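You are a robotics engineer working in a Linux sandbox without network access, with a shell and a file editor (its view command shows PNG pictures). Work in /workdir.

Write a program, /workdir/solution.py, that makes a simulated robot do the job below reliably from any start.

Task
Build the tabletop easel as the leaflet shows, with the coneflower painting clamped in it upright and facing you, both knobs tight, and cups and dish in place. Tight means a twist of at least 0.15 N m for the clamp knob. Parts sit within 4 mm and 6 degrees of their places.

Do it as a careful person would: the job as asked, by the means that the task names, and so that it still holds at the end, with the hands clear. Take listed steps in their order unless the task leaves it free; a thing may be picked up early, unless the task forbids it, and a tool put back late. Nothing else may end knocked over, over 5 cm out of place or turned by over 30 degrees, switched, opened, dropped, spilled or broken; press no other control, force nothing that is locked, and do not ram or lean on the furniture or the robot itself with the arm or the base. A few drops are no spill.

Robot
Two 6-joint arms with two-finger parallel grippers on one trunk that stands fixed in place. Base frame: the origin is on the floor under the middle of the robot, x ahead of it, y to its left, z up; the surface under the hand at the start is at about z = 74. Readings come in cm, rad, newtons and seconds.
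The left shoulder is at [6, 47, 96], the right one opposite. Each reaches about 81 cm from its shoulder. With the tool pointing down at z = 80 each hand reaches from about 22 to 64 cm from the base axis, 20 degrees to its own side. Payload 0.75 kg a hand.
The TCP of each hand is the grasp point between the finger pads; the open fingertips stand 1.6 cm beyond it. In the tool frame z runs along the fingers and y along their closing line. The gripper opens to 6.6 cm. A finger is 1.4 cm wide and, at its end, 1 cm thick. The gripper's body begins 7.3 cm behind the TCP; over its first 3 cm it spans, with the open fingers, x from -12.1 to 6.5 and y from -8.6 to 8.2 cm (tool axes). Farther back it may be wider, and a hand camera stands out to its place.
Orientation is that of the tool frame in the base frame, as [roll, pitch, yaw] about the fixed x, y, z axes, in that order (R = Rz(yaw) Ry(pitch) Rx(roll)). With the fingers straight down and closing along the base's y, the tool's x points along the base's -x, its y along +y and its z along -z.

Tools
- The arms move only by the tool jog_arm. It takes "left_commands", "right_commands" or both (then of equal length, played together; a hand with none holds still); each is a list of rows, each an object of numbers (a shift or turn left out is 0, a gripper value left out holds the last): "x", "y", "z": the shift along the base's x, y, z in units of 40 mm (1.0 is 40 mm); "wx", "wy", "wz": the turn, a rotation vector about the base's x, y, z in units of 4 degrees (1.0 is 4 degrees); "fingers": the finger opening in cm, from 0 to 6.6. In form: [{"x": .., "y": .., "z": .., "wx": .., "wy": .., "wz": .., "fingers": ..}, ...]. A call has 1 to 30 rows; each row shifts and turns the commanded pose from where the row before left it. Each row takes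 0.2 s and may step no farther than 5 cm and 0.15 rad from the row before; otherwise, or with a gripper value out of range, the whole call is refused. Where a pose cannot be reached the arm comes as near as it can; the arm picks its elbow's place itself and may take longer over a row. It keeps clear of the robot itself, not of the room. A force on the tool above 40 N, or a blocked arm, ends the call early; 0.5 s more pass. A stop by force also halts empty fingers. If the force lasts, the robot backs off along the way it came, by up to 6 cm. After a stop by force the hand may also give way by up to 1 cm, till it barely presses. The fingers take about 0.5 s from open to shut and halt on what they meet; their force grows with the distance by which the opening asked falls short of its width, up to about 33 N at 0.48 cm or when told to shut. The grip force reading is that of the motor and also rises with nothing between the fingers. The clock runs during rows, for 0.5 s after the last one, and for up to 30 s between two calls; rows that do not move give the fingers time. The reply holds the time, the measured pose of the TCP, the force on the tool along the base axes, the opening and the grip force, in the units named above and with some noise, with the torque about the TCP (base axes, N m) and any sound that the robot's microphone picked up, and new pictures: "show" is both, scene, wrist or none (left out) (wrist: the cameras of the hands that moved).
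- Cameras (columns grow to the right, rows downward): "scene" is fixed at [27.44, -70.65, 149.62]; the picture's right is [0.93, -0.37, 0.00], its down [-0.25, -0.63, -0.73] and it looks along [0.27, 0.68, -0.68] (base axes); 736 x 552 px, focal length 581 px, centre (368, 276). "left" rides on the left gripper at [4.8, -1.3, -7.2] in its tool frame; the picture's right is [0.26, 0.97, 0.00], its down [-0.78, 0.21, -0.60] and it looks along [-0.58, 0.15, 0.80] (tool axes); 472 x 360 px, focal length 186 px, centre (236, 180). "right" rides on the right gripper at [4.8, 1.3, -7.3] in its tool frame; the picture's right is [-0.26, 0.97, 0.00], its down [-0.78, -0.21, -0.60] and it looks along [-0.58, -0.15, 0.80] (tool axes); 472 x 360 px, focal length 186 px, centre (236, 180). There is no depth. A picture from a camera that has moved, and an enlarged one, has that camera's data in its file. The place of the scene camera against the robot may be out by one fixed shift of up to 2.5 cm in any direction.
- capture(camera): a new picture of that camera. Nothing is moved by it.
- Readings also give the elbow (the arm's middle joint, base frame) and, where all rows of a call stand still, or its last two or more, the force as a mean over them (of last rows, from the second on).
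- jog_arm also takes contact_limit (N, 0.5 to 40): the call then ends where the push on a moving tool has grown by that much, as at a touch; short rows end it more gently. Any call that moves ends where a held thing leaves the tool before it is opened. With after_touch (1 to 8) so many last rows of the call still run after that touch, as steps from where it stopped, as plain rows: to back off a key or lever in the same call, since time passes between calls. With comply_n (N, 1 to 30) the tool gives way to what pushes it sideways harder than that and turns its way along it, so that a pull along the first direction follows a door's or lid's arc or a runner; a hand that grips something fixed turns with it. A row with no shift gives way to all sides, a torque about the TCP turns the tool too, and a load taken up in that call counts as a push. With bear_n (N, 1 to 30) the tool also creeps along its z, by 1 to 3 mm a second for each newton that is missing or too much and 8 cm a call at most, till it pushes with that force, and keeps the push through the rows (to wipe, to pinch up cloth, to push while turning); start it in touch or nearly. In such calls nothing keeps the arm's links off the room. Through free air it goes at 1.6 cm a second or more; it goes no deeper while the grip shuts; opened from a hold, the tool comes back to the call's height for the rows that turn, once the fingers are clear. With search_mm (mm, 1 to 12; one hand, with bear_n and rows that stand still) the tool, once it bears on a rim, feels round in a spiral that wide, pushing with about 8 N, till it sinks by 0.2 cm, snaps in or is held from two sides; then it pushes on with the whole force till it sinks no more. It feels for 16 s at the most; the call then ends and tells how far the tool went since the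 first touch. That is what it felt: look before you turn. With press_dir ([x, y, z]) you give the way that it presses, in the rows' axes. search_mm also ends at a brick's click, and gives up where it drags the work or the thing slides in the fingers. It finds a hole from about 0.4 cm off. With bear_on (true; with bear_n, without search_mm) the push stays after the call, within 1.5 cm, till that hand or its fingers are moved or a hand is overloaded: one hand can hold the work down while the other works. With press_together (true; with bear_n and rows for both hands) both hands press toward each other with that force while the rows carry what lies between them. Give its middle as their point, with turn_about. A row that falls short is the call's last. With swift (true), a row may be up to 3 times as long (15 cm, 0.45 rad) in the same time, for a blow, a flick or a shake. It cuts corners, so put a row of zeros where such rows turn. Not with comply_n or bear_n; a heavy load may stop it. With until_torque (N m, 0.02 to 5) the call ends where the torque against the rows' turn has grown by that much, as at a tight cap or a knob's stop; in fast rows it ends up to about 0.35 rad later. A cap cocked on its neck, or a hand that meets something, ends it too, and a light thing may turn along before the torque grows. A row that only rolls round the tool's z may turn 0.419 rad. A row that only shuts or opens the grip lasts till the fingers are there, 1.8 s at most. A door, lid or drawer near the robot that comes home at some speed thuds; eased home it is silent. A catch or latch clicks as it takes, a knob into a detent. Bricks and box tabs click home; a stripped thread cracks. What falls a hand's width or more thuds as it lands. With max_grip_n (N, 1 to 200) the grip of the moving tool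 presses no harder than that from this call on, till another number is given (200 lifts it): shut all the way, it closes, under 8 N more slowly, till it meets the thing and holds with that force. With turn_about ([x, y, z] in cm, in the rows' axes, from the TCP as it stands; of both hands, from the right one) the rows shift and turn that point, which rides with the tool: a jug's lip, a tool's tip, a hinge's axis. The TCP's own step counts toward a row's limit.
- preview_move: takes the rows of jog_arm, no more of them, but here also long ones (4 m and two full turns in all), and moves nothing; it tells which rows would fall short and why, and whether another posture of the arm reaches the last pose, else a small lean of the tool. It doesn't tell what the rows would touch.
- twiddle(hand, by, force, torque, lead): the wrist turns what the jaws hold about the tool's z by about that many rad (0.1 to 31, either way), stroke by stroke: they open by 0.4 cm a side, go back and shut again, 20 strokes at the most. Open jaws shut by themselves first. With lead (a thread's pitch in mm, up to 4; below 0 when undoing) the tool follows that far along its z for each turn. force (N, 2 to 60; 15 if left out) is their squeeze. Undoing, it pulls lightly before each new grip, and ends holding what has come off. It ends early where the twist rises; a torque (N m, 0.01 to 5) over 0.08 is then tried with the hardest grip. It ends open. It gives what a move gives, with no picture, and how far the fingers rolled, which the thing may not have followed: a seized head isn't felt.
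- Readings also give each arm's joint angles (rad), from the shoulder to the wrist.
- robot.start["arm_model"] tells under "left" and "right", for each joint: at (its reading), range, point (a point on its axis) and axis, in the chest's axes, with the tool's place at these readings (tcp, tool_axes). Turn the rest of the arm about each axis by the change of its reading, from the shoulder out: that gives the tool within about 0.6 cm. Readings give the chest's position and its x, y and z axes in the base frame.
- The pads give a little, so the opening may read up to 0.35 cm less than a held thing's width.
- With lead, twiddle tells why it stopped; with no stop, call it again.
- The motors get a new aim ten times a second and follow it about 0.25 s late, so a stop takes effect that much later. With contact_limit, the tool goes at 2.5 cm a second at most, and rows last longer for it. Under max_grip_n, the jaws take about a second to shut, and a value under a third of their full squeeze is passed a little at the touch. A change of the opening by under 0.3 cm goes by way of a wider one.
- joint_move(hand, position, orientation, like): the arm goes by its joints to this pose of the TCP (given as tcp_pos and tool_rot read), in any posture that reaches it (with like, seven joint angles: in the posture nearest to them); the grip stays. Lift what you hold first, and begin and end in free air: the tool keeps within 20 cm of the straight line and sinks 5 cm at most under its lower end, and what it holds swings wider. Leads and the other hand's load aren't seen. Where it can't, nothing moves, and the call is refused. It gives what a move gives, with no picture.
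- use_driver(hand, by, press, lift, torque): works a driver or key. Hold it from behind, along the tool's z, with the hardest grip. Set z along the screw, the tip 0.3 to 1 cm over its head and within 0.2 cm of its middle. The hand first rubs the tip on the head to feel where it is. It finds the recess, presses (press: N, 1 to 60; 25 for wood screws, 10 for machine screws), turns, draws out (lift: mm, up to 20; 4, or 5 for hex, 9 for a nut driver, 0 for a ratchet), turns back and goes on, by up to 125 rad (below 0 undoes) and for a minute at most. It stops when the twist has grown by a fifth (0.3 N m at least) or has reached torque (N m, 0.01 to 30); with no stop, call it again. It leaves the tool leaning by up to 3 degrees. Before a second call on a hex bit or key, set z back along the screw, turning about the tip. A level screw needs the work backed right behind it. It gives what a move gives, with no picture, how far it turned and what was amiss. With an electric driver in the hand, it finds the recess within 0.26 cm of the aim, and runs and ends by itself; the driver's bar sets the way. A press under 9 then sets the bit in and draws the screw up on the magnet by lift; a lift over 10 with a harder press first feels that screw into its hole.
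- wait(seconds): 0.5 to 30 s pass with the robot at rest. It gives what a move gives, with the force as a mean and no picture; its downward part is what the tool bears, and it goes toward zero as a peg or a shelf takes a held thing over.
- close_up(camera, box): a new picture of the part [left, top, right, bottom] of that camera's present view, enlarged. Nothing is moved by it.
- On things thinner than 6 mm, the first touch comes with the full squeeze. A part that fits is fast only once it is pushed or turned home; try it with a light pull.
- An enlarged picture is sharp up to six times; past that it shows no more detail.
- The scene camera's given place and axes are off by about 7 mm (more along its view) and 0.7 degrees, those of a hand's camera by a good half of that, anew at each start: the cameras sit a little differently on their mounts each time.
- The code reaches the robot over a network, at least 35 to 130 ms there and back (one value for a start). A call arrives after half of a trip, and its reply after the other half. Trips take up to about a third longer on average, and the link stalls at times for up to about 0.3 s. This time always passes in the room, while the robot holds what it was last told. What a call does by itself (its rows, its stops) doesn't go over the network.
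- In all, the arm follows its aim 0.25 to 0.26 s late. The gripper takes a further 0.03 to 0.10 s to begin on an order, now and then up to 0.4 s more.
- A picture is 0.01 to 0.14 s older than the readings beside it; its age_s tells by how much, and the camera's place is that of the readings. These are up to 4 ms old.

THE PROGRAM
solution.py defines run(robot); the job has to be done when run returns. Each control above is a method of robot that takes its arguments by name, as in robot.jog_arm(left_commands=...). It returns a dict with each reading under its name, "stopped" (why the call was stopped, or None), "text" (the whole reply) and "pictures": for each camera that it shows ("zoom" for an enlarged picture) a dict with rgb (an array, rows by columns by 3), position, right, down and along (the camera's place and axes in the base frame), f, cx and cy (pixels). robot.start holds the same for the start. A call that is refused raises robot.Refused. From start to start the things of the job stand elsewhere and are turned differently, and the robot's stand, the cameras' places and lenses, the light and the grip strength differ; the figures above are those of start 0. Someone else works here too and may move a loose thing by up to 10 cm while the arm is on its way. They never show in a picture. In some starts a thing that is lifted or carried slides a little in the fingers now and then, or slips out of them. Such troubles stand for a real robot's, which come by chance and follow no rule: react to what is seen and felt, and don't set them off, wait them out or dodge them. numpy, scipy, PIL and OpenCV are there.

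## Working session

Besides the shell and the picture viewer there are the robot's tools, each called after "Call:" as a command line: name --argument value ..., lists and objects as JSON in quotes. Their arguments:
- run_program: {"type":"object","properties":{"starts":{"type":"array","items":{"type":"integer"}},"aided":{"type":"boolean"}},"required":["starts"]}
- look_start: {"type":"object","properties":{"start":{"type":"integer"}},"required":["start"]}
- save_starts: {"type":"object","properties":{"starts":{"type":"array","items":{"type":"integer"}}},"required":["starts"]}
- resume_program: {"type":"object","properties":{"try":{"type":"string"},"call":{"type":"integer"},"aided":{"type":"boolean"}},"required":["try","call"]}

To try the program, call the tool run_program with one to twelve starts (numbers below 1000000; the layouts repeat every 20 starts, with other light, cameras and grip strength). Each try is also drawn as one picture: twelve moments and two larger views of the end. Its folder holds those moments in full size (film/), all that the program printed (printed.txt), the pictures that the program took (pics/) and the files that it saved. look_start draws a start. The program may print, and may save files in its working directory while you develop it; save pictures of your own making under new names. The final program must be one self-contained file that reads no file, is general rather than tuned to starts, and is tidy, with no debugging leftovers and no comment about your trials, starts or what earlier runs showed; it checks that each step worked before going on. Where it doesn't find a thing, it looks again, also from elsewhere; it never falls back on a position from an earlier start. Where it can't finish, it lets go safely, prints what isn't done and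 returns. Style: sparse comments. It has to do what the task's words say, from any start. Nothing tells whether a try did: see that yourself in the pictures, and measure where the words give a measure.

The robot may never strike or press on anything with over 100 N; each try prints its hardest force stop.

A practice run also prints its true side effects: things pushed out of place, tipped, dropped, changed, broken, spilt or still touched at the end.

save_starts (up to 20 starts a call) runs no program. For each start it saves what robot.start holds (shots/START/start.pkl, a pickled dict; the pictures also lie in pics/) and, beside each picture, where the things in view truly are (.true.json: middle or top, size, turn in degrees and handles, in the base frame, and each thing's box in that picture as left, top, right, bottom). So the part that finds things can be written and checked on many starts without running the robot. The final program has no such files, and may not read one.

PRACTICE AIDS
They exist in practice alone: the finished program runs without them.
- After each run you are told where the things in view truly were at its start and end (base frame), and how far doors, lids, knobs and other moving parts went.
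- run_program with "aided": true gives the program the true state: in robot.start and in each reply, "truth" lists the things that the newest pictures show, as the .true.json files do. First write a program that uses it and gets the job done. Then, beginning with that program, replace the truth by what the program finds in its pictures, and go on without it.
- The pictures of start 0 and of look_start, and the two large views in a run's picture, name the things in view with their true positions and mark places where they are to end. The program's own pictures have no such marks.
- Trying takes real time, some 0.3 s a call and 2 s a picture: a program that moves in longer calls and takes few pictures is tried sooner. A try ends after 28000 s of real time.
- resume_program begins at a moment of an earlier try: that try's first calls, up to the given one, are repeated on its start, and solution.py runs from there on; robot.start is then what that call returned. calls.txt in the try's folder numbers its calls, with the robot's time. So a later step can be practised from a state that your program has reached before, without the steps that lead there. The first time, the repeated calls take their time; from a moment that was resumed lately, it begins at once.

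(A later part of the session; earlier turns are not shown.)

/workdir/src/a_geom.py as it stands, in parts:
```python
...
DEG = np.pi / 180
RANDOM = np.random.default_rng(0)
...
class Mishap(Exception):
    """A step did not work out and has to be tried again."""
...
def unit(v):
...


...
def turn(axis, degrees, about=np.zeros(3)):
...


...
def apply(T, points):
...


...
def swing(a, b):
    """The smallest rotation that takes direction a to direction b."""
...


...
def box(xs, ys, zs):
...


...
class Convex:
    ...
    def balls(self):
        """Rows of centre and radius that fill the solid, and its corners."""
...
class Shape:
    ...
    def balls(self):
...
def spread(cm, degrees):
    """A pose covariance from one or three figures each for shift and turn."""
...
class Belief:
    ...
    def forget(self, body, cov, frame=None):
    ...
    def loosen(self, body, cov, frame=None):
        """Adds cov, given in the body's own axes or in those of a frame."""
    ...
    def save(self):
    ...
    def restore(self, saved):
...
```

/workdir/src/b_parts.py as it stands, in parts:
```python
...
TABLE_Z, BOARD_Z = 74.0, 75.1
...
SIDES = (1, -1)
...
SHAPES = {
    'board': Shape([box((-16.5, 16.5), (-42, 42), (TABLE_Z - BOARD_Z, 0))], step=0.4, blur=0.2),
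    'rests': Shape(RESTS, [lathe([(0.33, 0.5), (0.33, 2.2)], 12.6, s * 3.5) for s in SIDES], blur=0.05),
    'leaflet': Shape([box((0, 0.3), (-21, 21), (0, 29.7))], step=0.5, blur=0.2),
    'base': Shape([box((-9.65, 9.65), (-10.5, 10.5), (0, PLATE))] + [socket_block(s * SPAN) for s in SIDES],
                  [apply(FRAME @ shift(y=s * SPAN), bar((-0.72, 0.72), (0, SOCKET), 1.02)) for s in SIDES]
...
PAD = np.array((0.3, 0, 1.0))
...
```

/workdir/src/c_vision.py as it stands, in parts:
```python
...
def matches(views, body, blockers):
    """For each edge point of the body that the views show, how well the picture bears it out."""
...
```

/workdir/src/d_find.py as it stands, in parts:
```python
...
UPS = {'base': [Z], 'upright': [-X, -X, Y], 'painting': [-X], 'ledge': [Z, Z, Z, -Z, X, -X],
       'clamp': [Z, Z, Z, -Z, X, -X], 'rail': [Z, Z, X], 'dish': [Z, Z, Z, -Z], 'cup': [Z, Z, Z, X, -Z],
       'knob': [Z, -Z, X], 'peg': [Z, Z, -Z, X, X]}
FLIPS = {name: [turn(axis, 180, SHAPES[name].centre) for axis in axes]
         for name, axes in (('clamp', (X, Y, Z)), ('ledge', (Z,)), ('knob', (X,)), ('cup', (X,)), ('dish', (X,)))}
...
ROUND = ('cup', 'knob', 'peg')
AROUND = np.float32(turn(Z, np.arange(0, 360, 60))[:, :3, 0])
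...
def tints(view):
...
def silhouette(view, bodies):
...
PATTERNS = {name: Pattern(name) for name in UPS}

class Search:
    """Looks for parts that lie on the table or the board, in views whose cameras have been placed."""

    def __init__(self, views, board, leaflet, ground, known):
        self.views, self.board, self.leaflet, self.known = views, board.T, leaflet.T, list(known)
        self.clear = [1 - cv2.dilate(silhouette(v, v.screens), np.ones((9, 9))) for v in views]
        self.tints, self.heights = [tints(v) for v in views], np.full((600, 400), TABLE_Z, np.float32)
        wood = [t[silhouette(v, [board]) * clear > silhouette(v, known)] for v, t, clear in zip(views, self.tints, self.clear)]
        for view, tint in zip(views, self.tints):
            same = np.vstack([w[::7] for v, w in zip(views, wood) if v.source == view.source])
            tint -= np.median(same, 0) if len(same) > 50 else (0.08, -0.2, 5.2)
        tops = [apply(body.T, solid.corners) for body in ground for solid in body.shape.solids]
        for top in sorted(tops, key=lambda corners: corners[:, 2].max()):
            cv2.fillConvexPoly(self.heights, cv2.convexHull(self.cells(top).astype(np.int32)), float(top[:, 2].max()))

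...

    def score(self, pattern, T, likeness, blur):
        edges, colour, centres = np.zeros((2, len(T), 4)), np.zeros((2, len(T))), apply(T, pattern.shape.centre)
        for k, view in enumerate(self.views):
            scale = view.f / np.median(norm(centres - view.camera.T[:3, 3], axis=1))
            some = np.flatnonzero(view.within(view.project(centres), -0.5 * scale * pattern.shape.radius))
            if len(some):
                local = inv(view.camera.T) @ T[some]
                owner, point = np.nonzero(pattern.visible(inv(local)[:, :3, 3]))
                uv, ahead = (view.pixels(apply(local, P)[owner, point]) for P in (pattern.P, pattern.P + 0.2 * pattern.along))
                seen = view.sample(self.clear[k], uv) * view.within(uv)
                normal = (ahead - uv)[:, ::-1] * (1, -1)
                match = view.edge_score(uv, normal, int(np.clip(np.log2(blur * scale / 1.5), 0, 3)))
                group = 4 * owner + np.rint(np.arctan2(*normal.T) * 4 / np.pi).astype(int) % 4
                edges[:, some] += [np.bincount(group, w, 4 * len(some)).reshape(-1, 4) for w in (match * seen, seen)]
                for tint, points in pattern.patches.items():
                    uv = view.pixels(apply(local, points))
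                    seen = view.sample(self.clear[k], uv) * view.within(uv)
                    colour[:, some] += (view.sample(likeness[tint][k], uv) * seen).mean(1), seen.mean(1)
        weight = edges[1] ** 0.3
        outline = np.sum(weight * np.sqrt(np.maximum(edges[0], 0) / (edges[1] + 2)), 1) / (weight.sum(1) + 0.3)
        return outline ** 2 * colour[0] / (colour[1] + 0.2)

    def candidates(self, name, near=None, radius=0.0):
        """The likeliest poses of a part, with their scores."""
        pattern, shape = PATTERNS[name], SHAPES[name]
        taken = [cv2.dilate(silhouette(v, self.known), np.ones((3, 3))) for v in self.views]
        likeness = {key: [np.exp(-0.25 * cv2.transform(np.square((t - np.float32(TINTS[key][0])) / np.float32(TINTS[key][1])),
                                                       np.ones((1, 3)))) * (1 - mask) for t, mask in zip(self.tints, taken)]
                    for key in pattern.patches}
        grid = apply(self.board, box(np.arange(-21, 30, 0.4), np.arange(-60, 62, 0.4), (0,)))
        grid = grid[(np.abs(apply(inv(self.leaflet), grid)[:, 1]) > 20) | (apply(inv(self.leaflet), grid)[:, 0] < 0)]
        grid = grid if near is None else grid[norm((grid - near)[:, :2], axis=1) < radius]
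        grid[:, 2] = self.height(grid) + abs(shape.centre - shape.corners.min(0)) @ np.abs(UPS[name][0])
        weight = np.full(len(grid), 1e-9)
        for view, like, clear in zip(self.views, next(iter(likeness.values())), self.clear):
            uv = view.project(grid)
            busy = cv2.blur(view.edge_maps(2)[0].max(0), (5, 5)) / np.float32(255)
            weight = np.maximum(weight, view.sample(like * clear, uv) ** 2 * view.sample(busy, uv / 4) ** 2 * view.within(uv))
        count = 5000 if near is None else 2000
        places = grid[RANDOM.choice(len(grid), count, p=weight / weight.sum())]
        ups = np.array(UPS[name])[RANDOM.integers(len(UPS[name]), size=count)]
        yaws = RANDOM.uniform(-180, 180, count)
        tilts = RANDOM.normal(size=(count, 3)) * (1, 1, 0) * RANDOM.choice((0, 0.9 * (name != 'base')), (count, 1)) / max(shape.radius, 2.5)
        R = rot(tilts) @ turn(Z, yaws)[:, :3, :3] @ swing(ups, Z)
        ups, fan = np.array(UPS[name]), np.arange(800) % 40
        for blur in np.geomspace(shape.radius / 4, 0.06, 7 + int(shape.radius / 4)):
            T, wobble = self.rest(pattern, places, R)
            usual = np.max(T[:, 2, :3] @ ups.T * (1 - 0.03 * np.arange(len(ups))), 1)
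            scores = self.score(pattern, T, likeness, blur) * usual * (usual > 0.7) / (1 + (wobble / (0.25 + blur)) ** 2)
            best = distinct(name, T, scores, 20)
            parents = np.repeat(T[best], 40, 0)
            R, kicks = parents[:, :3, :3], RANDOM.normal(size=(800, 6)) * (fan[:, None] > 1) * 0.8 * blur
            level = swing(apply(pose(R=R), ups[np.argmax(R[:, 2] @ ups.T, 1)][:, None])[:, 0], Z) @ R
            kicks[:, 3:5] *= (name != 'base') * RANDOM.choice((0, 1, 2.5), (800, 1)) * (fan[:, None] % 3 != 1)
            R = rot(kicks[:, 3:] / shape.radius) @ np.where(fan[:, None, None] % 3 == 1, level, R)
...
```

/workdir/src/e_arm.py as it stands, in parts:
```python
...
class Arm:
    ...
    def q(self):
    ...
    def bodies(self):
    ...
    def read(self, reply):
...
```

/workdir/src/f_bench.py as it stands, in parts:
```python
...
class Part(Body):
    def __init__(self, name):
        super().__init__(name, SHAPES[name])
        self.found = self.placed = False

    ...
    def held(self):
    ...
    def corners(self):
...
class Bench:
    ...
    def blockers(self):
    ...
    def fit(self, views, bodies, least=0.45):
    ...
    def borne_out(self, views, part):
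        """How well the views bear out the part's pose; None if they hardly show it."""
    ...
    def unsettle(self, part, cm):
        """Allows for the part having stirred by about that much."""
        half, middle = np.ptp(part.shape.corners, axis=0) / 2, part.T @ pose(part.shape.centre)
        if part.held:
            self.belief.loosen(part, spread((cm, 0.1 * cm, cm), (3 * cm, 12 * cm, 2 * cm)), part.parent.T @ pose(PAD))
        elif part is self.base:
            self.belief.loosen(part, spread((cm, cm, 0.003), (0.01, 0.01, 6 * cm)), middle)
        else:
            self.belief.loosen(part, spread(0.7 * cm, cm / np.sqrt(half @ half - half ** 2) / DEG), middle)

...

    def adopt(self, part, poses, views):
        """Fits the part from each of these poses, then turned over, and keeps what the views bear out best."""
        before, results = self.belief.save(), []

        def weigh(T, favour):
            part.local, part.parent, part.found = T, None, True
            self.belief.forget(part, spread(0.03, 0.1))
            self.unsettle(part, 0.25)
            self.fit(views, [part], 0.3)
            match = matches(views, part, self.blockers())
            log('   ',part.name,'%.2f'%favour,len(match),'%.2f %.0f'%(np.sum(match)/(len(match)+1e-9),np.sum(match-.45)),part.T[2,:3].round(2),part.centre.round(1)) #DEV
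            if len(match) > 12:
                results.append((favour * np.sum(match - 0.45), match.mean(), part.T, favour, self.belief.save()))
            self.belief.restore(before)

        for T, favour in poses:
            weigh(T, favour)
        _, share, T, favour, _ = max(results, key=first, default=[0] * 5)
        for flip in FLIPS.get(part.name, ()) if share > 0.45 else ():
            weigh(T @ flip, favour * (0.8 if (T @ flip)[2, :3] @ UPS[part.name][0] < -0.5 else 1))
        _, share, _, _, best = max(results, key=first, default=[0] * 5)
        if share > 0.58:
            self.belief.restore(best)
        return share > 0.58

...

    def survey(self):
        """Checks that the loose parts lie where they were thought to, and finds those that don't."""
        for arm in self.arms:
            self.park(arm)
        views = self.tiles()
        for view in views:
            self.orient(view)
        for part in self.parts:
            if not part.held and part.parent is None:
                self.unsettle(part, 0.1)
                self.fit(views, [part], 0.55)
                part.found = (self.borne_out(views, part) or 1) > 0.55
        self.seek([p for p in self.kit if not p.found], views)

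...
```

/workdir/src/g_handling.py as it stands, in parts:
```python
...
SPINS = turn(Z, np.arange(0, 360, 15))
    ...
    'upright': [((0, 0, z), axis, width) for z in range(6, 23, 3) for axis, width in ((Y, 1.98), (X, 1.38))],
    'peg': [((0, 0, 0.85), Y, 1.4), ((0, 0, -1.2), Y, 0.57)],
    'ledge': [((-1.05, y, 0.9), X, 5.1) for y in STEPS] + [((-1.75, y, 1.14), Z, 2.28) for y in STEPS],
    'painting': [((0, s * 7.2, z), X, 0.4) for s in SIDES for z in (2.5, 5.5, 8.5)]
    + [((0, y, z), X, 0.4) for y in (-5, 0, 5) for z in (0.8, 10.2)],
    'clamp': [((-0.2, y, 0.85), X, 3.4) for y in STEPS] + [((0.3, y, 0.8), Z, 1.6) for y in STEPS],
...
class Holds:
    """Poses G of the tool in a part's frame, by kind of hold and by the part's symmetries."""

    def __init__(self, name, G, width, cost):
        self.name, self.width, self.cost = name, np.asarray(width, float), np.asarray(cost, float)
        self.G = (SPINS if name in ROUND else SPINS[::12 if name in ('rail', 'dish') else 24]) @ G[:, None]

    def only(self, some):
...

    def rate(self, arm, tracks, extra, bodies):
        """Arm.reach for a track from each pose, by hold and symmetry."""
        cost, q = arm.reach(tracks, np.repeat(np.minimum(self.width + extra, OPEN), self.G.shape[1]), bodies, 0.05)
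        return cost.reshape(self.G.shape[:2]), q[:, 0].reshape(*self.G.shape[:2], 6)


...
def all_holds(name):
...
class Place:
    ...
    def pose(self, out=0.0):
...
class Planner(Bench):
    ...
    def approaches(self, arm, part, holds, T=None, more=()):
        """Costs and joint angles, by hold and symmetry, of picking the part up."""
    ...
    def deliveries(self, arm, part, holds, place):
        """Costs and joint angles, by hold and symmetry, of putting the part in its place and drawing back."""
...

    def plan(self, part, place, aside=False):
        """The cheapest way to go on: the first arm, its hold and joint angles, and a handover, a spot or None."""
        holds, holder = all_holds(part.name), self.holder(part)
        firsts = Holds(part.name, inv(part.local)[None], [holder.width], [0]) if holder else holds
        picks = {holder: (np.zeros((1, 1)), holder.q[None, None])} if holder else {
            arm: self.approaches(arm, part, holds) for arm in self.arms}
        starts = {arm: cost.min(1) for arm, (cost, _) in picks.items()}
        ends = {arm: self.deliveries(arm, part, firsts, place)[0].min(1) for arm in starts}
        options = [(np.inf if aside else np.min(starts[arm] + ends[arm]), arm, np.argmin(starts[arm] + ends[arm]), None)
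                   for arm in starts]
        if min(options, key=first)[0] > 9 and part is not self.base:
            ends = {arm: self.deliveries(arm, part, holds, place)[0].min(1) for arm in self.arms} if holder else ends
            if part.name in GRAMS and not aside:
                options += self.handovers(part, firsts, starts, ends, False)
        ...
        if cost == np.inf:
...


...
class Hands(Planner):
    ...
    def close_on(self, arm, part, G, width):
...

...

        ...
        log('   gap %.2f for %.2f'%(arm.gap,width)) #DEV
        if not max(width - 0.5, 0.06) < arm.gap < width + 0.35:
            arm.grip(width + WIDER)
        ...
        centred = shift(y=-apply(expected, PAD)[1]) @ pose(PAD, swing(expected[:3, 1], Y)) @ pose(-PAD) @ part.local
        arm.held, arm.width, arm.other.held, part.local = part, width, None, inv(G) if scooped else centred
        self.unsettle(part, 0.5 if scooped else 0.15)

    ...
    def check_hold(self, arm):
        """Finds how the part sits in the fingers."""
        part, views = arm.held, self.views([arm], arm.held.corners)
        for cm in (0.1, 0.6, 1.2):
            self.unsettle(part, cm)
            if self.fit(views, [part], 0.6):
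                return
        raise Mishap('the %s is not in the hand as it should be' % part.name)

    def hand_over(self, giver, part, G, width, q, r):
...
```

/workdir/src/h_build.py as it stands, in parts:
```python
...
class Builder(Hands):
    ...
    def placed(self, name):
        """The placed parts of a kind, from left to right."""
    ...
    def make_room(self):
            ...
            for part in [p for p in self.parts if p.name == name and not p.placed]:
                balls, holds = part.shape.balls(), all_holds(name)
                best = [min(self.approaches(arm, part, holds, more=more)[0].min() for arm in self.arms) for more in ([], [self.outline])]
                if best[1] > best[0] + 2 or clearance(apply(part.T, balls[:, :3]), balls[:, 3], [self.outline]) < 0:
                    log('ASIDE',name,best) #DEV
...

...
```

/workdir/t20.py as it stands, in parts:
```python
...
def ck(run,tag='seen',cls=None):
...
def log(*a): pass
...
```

View /workdir/v/a.png

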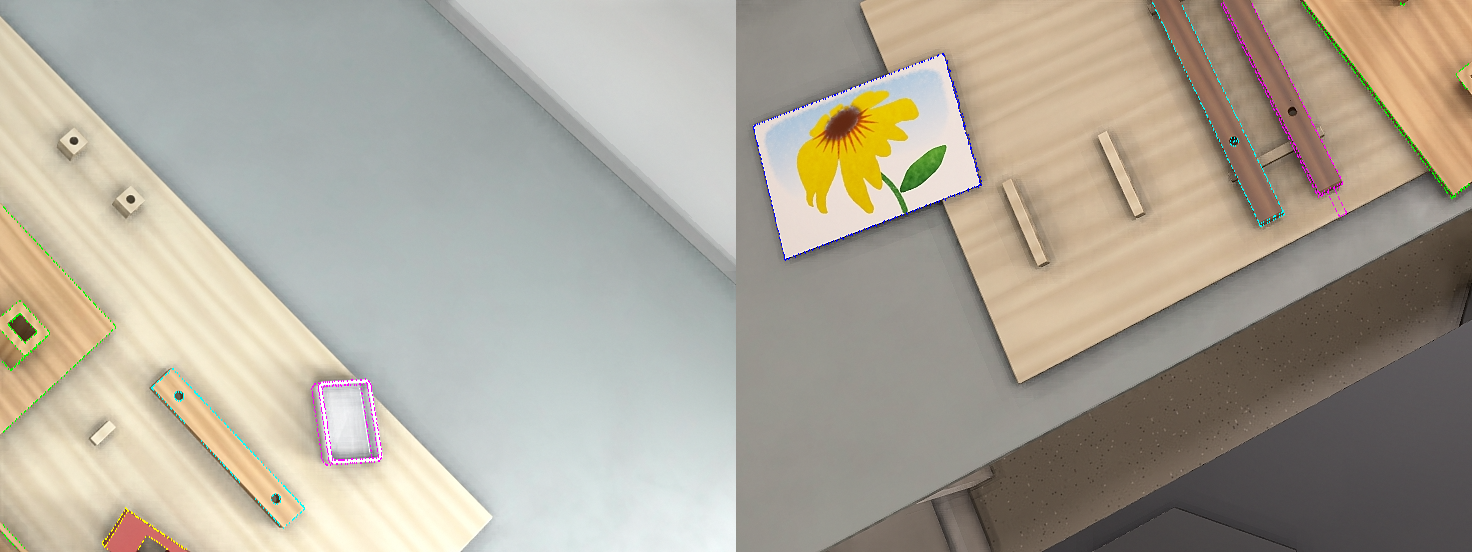

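```bash
cd /workdir && python - <<'E'
p='src/d_find.py'; s=open(p).read()
a=s.index("class Search:"); b=s.index("    def score(self")
s=s[:a]+'''class Ground:
    """The heights of what a part may lie on."""

    def __init__(self, bodies):
        self.middle, self.heights = bodies[0].T[:2, 3], np.full((600, 400), TABLE_Z, np.float32)
        tops = [apply(body.T, solid.corners) for body in bodies for solid in body.shape.solids]
        for top in sorted(tops, key=lambda corners: corners[:, 2].max()):
            cv2.fillConvexPoly(self.heights, cv2.convexHull(self.cells(top).astype(np.int32)), float(top[:, 2].mean()
                               + np.ptp(top[:, 2]) / 2))

    def cells(self, points):
        return np.clip((points[..., :2] - self.middle) * 4 + (200.5, 300.5), 0, (399, 599)).astype(int)

    def height(self, points):
        cells = self.cells(points)
        return self.heights[cells[..., 1], cells[..., 0]]

    def rest(self, pattern, places, R):
        """Poses with these turns and their centres over these places, lowered till they touch; and how far from
        lying steady each is."""
        arms = (pattern.feet - np.float32(pattern.shape.centre)) @ np.float32(R).swapaxes(1, 2)
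        gaps = arms[..., 2] - self.height(arms + np.float32(places[:, None]))
        lowest = gaps.min(1)
        arms -= np.float32(R @ pattern.weight)[:, None]
        wobble = np.max([(gaps + 9 * (arms @ way < -0.1)).min(1) for way in AROUND], 0) - lowest
        return pose(np.c_[places[:, :2], -lowest] - R @ pattern.shape.centre, R), wobble

    def level(self, name, T):
        """The pose near T in which a part would lie level and steady, if there is one."""
        ups, centre = np.array(UPS[name]), apply(T, SHAPES[name].centre)
        up = T[:3, :3] @ ups[np.argmax(ups @ T[2, :3])]
        (level,), (wobble,) = self.rest(PATTERNS[name], centre[None], (swing(up, Z) @ T[:3, :3])[None])
        if wobble < 0.12 and up[2] > 0.85 and abs(apply(level, SHAPES[name].centre)[2] - centre[2]) < 0.7:
            return level


class Search:
    """Looks for parts that lie on the table or the board, in views whose cameras have been placed."""

    def __init__(self, views, board, leaflet, ground, known):
        self.views, self.board, self.leaflet, self.ground, self.known = views, board.T, leaflet.T, ground, list(known)
        self.clear = [1 - cv2.dilate(silhouette(v, v.screens), np.ones((9, 9))) for v in views]
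        self.tints = [tints(v) for v in views]
        wood = [t[silhouette(v, [board]) * clear > silhouette(v, known)] for v, t, clear in zip(views, self.tints, self.clear)]
        for view, tint in zip(views, self.tints):
            same = np.vstack([w[::7] for v, w in zip(views, wood) if v.source == view.source])
            tint -= np.median(same, 0) if len(same) > 50 else (0.08, -0.2, 5.2)

'''+s[b:]
s=s.replace("""float(top[:, 2].mean()
                               + np.ptp(top[:, 2]) / 2))""","float(top[:, 2].max()))")
s=s.replace("grid[:, 2] = self.height(grid)","grid[:, 2] = self.ground.height(grid)").replace("T, wobble = self.rest(","T, wobble = self.ground.rest(")
open(p,'w').write(s)

p='src/f_bench.py'; s=open(p).read()
s=s.replace("self.found = self.placed = False","self.found = self.placed = self.level = False")
s=s.replace("""        elif part is self.base:
            self.belief.loosen(part, spread((cm, cm, 0.003), (0.01, 0.01, 6 * cm)), middle)
""","""        elif part.level:
            self.belief.loosen(part, spread((cm, cm, 0.003), (0.01, 0.01, cm / part.shape.radius / DEG)), pose(part.centre))
""")
a=s.index("    def adopt(self"); b=s.index("    def survey(self")
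s=s[:a]+'''    def ground(self):
        return Ground([self.board, self.rests] + [self.base] * (self.base.placed and self.base.found))

    def adopt(self, part, poses, views):
        """Fits the part from each of these poses, then turned over and laid level, and keeps what is borne out best."""
        before, results = self.belief.save(), [(0, 0, None, 0, None)]

        def weigh(T, favour, level=False):
            part.local, part.parent, part.found, part.level = T, None, True, level
            self.belief.forget(part, spread(0.04, 0.3))
            self.unsettle(part, 0.25)
            self.fit(views, [part], 0.3)
            match = matches(views, part, self.blockers())
            log('   ',part.name,'%.2f'%favour,len(match),'%.2f %.0f'%(np.sum(match)/(len(match)+1e-9),np.sum(match-.45)),part.T[2,:3].round(2),part.centre.round(1)) #DEV
            if len(match) > 12:
                results.append((favour * np.sum(match - 0.45), match.mean(), part.T, favour, self.belief.save()))
            self.belief.restore(before)

        for T, favour in poses:
            weigh(T, favour)
        _, share, T, favour, _ = max(results, key=first)
        for flip in FLIPS.get(part.name, ()) if share > 0.45 else ():
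            weigh(T @ flip, favour * (0.8 if (T @ flip)[2, :3] @ UPS[part.name][0] < -0.5 else 1))
        for _, share, T, favour, _ in sorted(results, key=first)[-2:]:
            level = self.ground().level(part.name, T) if share > 0.45 else None
            if level is not None:
                weigh(level, 1.25 * favour, True)
        _, share, _, _, best = max(results, key=first)
        if share > 0.58:
            self.belief.restore(best)
        return share > 0.58

    def seek(self, parts, views, near=None):
        """Looks for these parts in the views."""
        search = Search(views, self.board, self.leaflet, self.ground(), [p for p in self.parts if p is not self.base or not p.placed])
        for part in parts:
            for _ in range(2):
                poses, scores = search.candidates(part.name, near, 14)
                if self.adopt(part, [(T, s) for T, s in zip(poses, scores) if s > max(0.65 * scores[0], 0.12)], views):
                    search.known.append(part)
                    sight = unit(part.centre - views[0].camera.T[:3, 3])
                    self.belief.loosen(part, spread((0, 0, 0.05 if part.level else 0.35), 0), pose(part.centre, swing(Z, sight)))
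                    break

'''+s[b:]
open(p,'w').write(s)

p='src/g_handling.py'; s=open(p).read()
s=s.replace("((0, 0, -1.2), Y, 0.57)],","((0, 0, -1.2), Y, 0.57), ((0, 0, -0.25), Z, 3.5)],")
s=s.replace("""    'painting': [((0, s * 7.2, z), X, 0.4) for s in SIDES for z in (2.5, 5.5, 8.5)]
    + [((0, y, z), X, 0.4) for y in (-5, 0, 5) for z in (0.8, 10.2)],""","""    'painting': [((0, s * 7.2, z), X, 0.4) for s in SIDES for z in (1.5, 3.5, 5.5, 7.5, 9.5)]
    + [((0, y, z), X, 0.4) for y in np.arange(-6, 7, 1.5) for z in (0.8, 10.2)],""")
s=s.replace("""    def rate(self, arm,""","""    def askew(self, T):
        \"\"\"The holds from above on a part that lies at T, turned off square about the vertical.\"\"\"
        poses = (T @ self.G).reshape(-1, 4, 4)
        some = np.flatnonzero((poses[:, 2, 2] < -0.4) & (np.abs(poses[:, 2, 1]) < 0.3))
        some = RANDOM.permutation(some)[:400]
        degrees, kinds = np.array((-32, -16, 16, 32))[:, None], some // self.G.shape[1]
        pads = apply(poses[some], PAD)
        G = inv(T) @ pose(pads) @ turn(Z, degrees) @ pose(-pads) @ poses[some]
        width = self.width[kinds] + 2 * np.tan(np.abs(degrees) * DEG)
        return Holds(self.name, G.reshape(-1, 4, 4), width.ravel(), (self.cost[kinds] + np.abs(degrees) / 8).ravel(), False)

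    def rate(self, arm,""")
s=s.replace("""    def __init__(self, name, G, width, cost):
        self.name, self.width, self.cost = name, np.asarray(width, float), np.asarray(cost, float)
        self.G = (SPINS if name in ROUND else SPINS[::12 if name in ('rail', 'dish') else 24]) @ G[:, None]
""","""    def __init__(self, name, G, width, cost, spun=True):
        self.name, self.width, self.cost = name, np.asarray(width, float), np.asarray(cost, float)
        self.G = SPINS[::24 if not spun else 1 if name in ROUND else 12 if name in ('rail', 'dish') else 24] @ G[:, None]
""")
s=s.replace("""    def plan(self, part, place, aside=False):
        \"\"\"The cheapest way to go on: the first arm, its hold and joint angles, and a handover, a spot or None.\"\"\"
        holds, holder = all_holds(part.name), self.holder(part)
        firsts = Holds(part.name, inv(part.local)[None], [holder.width], [0]) if holder else holds
        picks = {holder: (np.zeros((1, 1)), holder.q[None, None])} if holder else {
            arm: self.approaches(arm, part, holds) for arm in self.arms}
        starts = {arm: cost.min(1) for arm, (cost, _) in picks.items()}
        ends = {arm: self.deliveries(arm, part, firsts, place)[0].min(1) for arm in starts}
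        options = [(np.inf if aside else np.min(starts[arm] + ends[arm]), arm, np.argmin(starts[arm] + ends[arm]), None)
                   for arm in starts]
        if min(options, key=first)[0] > 9 and part is not self.base:
            ends = {arm: self.deliveries(arm, part, holds, place)[0].min(1) for arm in self.arms} if holder else ends
""","""    def beginnings(self, part, more=()):
        \"\"\"The holds that there are to begin with, and for each arm their costs and joint angles.\"\"\"
        arm, holds = self.holder(part), all_holds(part.name)
        if arm:
            return Holds(part.name, inv(part.local)[None], [arm.width], [0]), {arm: (np.zeros((1, 1)), arm.q[None, None])}
        picks = {arm: self.approaches(arm, part, holds, more=more) for arm in self.arms}
        if min(cost.min() for cost, _ in picks.values()) == np.inf and part.name not in ('painting', 'base'):
            holds = holds.askew(part.T)
            picks = {arm: self.approaches(arm, part, holds, more=more) for arm in self.arms}
        return holds, picks

    def plan(self, part, place, aside=False):
        \"\"\"The cheapest way to go on: the first arm, its hold and joint angles, and a handover, a spot or None.\"\"\"
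        holds, (firsts, picks) = all_holds(part.name), self.beginnings(part)
        starts = {arm: cost.min(1) for arm, (cost, _) in picks.items()}
        ends = {arm: self.deliveries(arm, part, firsts, place)[0].min(1) for arm in starts}
        options = [(np.inf if aside else np.min(starts[arm] + ends[arm]), arm, np.argmin(starts[arm] + ends[arm]), None)
                   for arm in starts]
        if min(options, key=first)[0] > 9 and part is not self.base:
            if firsts is not holds:
                ends = {arm: self.deliveries(arm, part, holds, place)[0].min(1) for arm in self.arms}
""")
s=s.replace("if not max(width - 0.5, 0.06) < arm.gap < width + 0.35:","if not 0.3 * width - 0.1 < arm.gap < width + 0.35:")
s=s.replace("arm.held, arm.width, arm.other.held, part.local = part, width, None, inv(G) if scooped else centred","arm.held, arm.width, arm.other.held = part, arm.gap + 0.1, None\n        part.local, part.level = inv(G) if scooped else centred, False")
s=s.replace("""        part, views = arm.held, self.views([arm], arm.held.corners)
        for cm in (0.1, 0.6, 1.2):
            self.unsettle(part, cm)
            if self.fit(views, [part], 0.6):
                return
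        raise Mishap('the %s is not in the hand as it should be' % part.name)
""","""        part, views, local = arm.held, self.views([arm], arm.held.corners), arm.held.local
        self.unsettle(part, 0.1)
        if self.fit(views, [part], 0.62):
            return
        views = self.views([arm], apply(arm.T, PAD + box(*[(-1, 1)] * 3) * (part.shape.radius + 1)))
        before, results = self.belief.save(), []
        for axis, degrees in [(Y, a) for a in (0, -20, 20, -45, 45, -75, 75)] + [(axis, a) for axis in (X, Z) for a in (-18, 18)]:
            part.local = turn(axis, degrees, PAD) @ local
            self.unsettle(part, 0.6)
            self.fit(views, [part], 0.3)
            results.append((self.borne_out(views, part) or 0, self.belief.save()))
            self.belief.restore(before)
        share, best = max(results, key=first)
        log('   rehold',*['%.2f'%r[0] for r in results]) #DEV
        if share < 0.58:
            raise Mishap('the %s is not in the hand as it should be' % part.name)
        self.belief.restore(best)
""")
open(p,'w').write(s)

p='src/h_build.py'; s=open(p).read()
s=s.replace("""                balls, holds = part.shape.balls(), all_holds(name)
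                best = [min(self.approaches(arm, part, holds, more=more)[0].min() for arm in self.arms) for more in ([], [self.outline])]
""","""                balls = part.shape.balls()
                best = [min(np.min(cost + holds.cost[:, None]) for cost, _ in picks.values())
                        for holds, picks in (self.beginnings(part, more) for more in ([], [self.outline]))]
""")
open(p,'w').write(s)
E
cat > t22.py <<'E'
exec(open("t20.py").read().split("if __name__")[0])
for run,k in (('012_start0',12),('012_start0',13),('012_start0',6),('012_start3',7),('012_start18',3),('012_start13',6)):
    b=ck(run); p=b.kit[k]; L=b.ground().level(p.name,p.T)
    if L is not None: p.local=L
    h,picks=b.beginnings(p); print(run,p.name,L is not None,p.centre,h is all_holds(p.name),[(np.isfinite(c).sum(),c.min().round(1)) for c,_ in picks.values()])
E
python t22.py
```

```text
012_start0 peg True [ 55.81 -36.04  76.85] True [(np.int64(0), np.float64(inf)), (np.int64(498), np.float64(0.7))]
012_start0 peg True [ 67.18 -11.64  75.8 ] False [(np.int64(0), np.float64(inf)), (np.int64(0), np.float64(inf))]
012_start0 rail True [ 74.76 -31.86  74.6 ] True [(np.int64(0), np.float64(inf)), (np.int64(10), np.float64(2.5))]
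012_start3 dish False [63.59 -4.22 75.26] False [(np.int64(0), np.float64(inf)), (np.int64(0), np.float64(inf))]
012_start18 painting False [51.   54.67 75.06] True [(np.int64(0), np.float64(inf)), (np.int64(0), np.float64(inf))]
012_start13 rail True [ 56.03 -28.15  75.7 ] True [(np.int64(0), np.float64(inf)), (np.int64(174), np.float64(1.3))]
```

```bash
cd /workdir && wc -l src/*.py && ls
```

```text
   345 src/a_geom.py
    93 src/b_parts.py
   217 src/c_vision.py
   182 src/d_find.py
   301 src/e_arm.py
   246 src/f_bench.py
   471 src/g_handling.py
    77 src/h_build.py
  1932 total
__pycache__
build.sh
cal.pkl
dev.py
devtail.py
dims.py
exp1.py
exp2.py
exp3.py
exp_cal.py
fake.py
lg.sh
mont.py
off.py
old
pics
runs
shots
show.py
solution.py
src
start0
t1.py
t10.py
t11.py
t12.py
t13.py
t2.py
t20.py
t21.py
t22.py
t3.py
t4.py
t5.py
t6.py
t7.py
t8.py
t9.py
v
```

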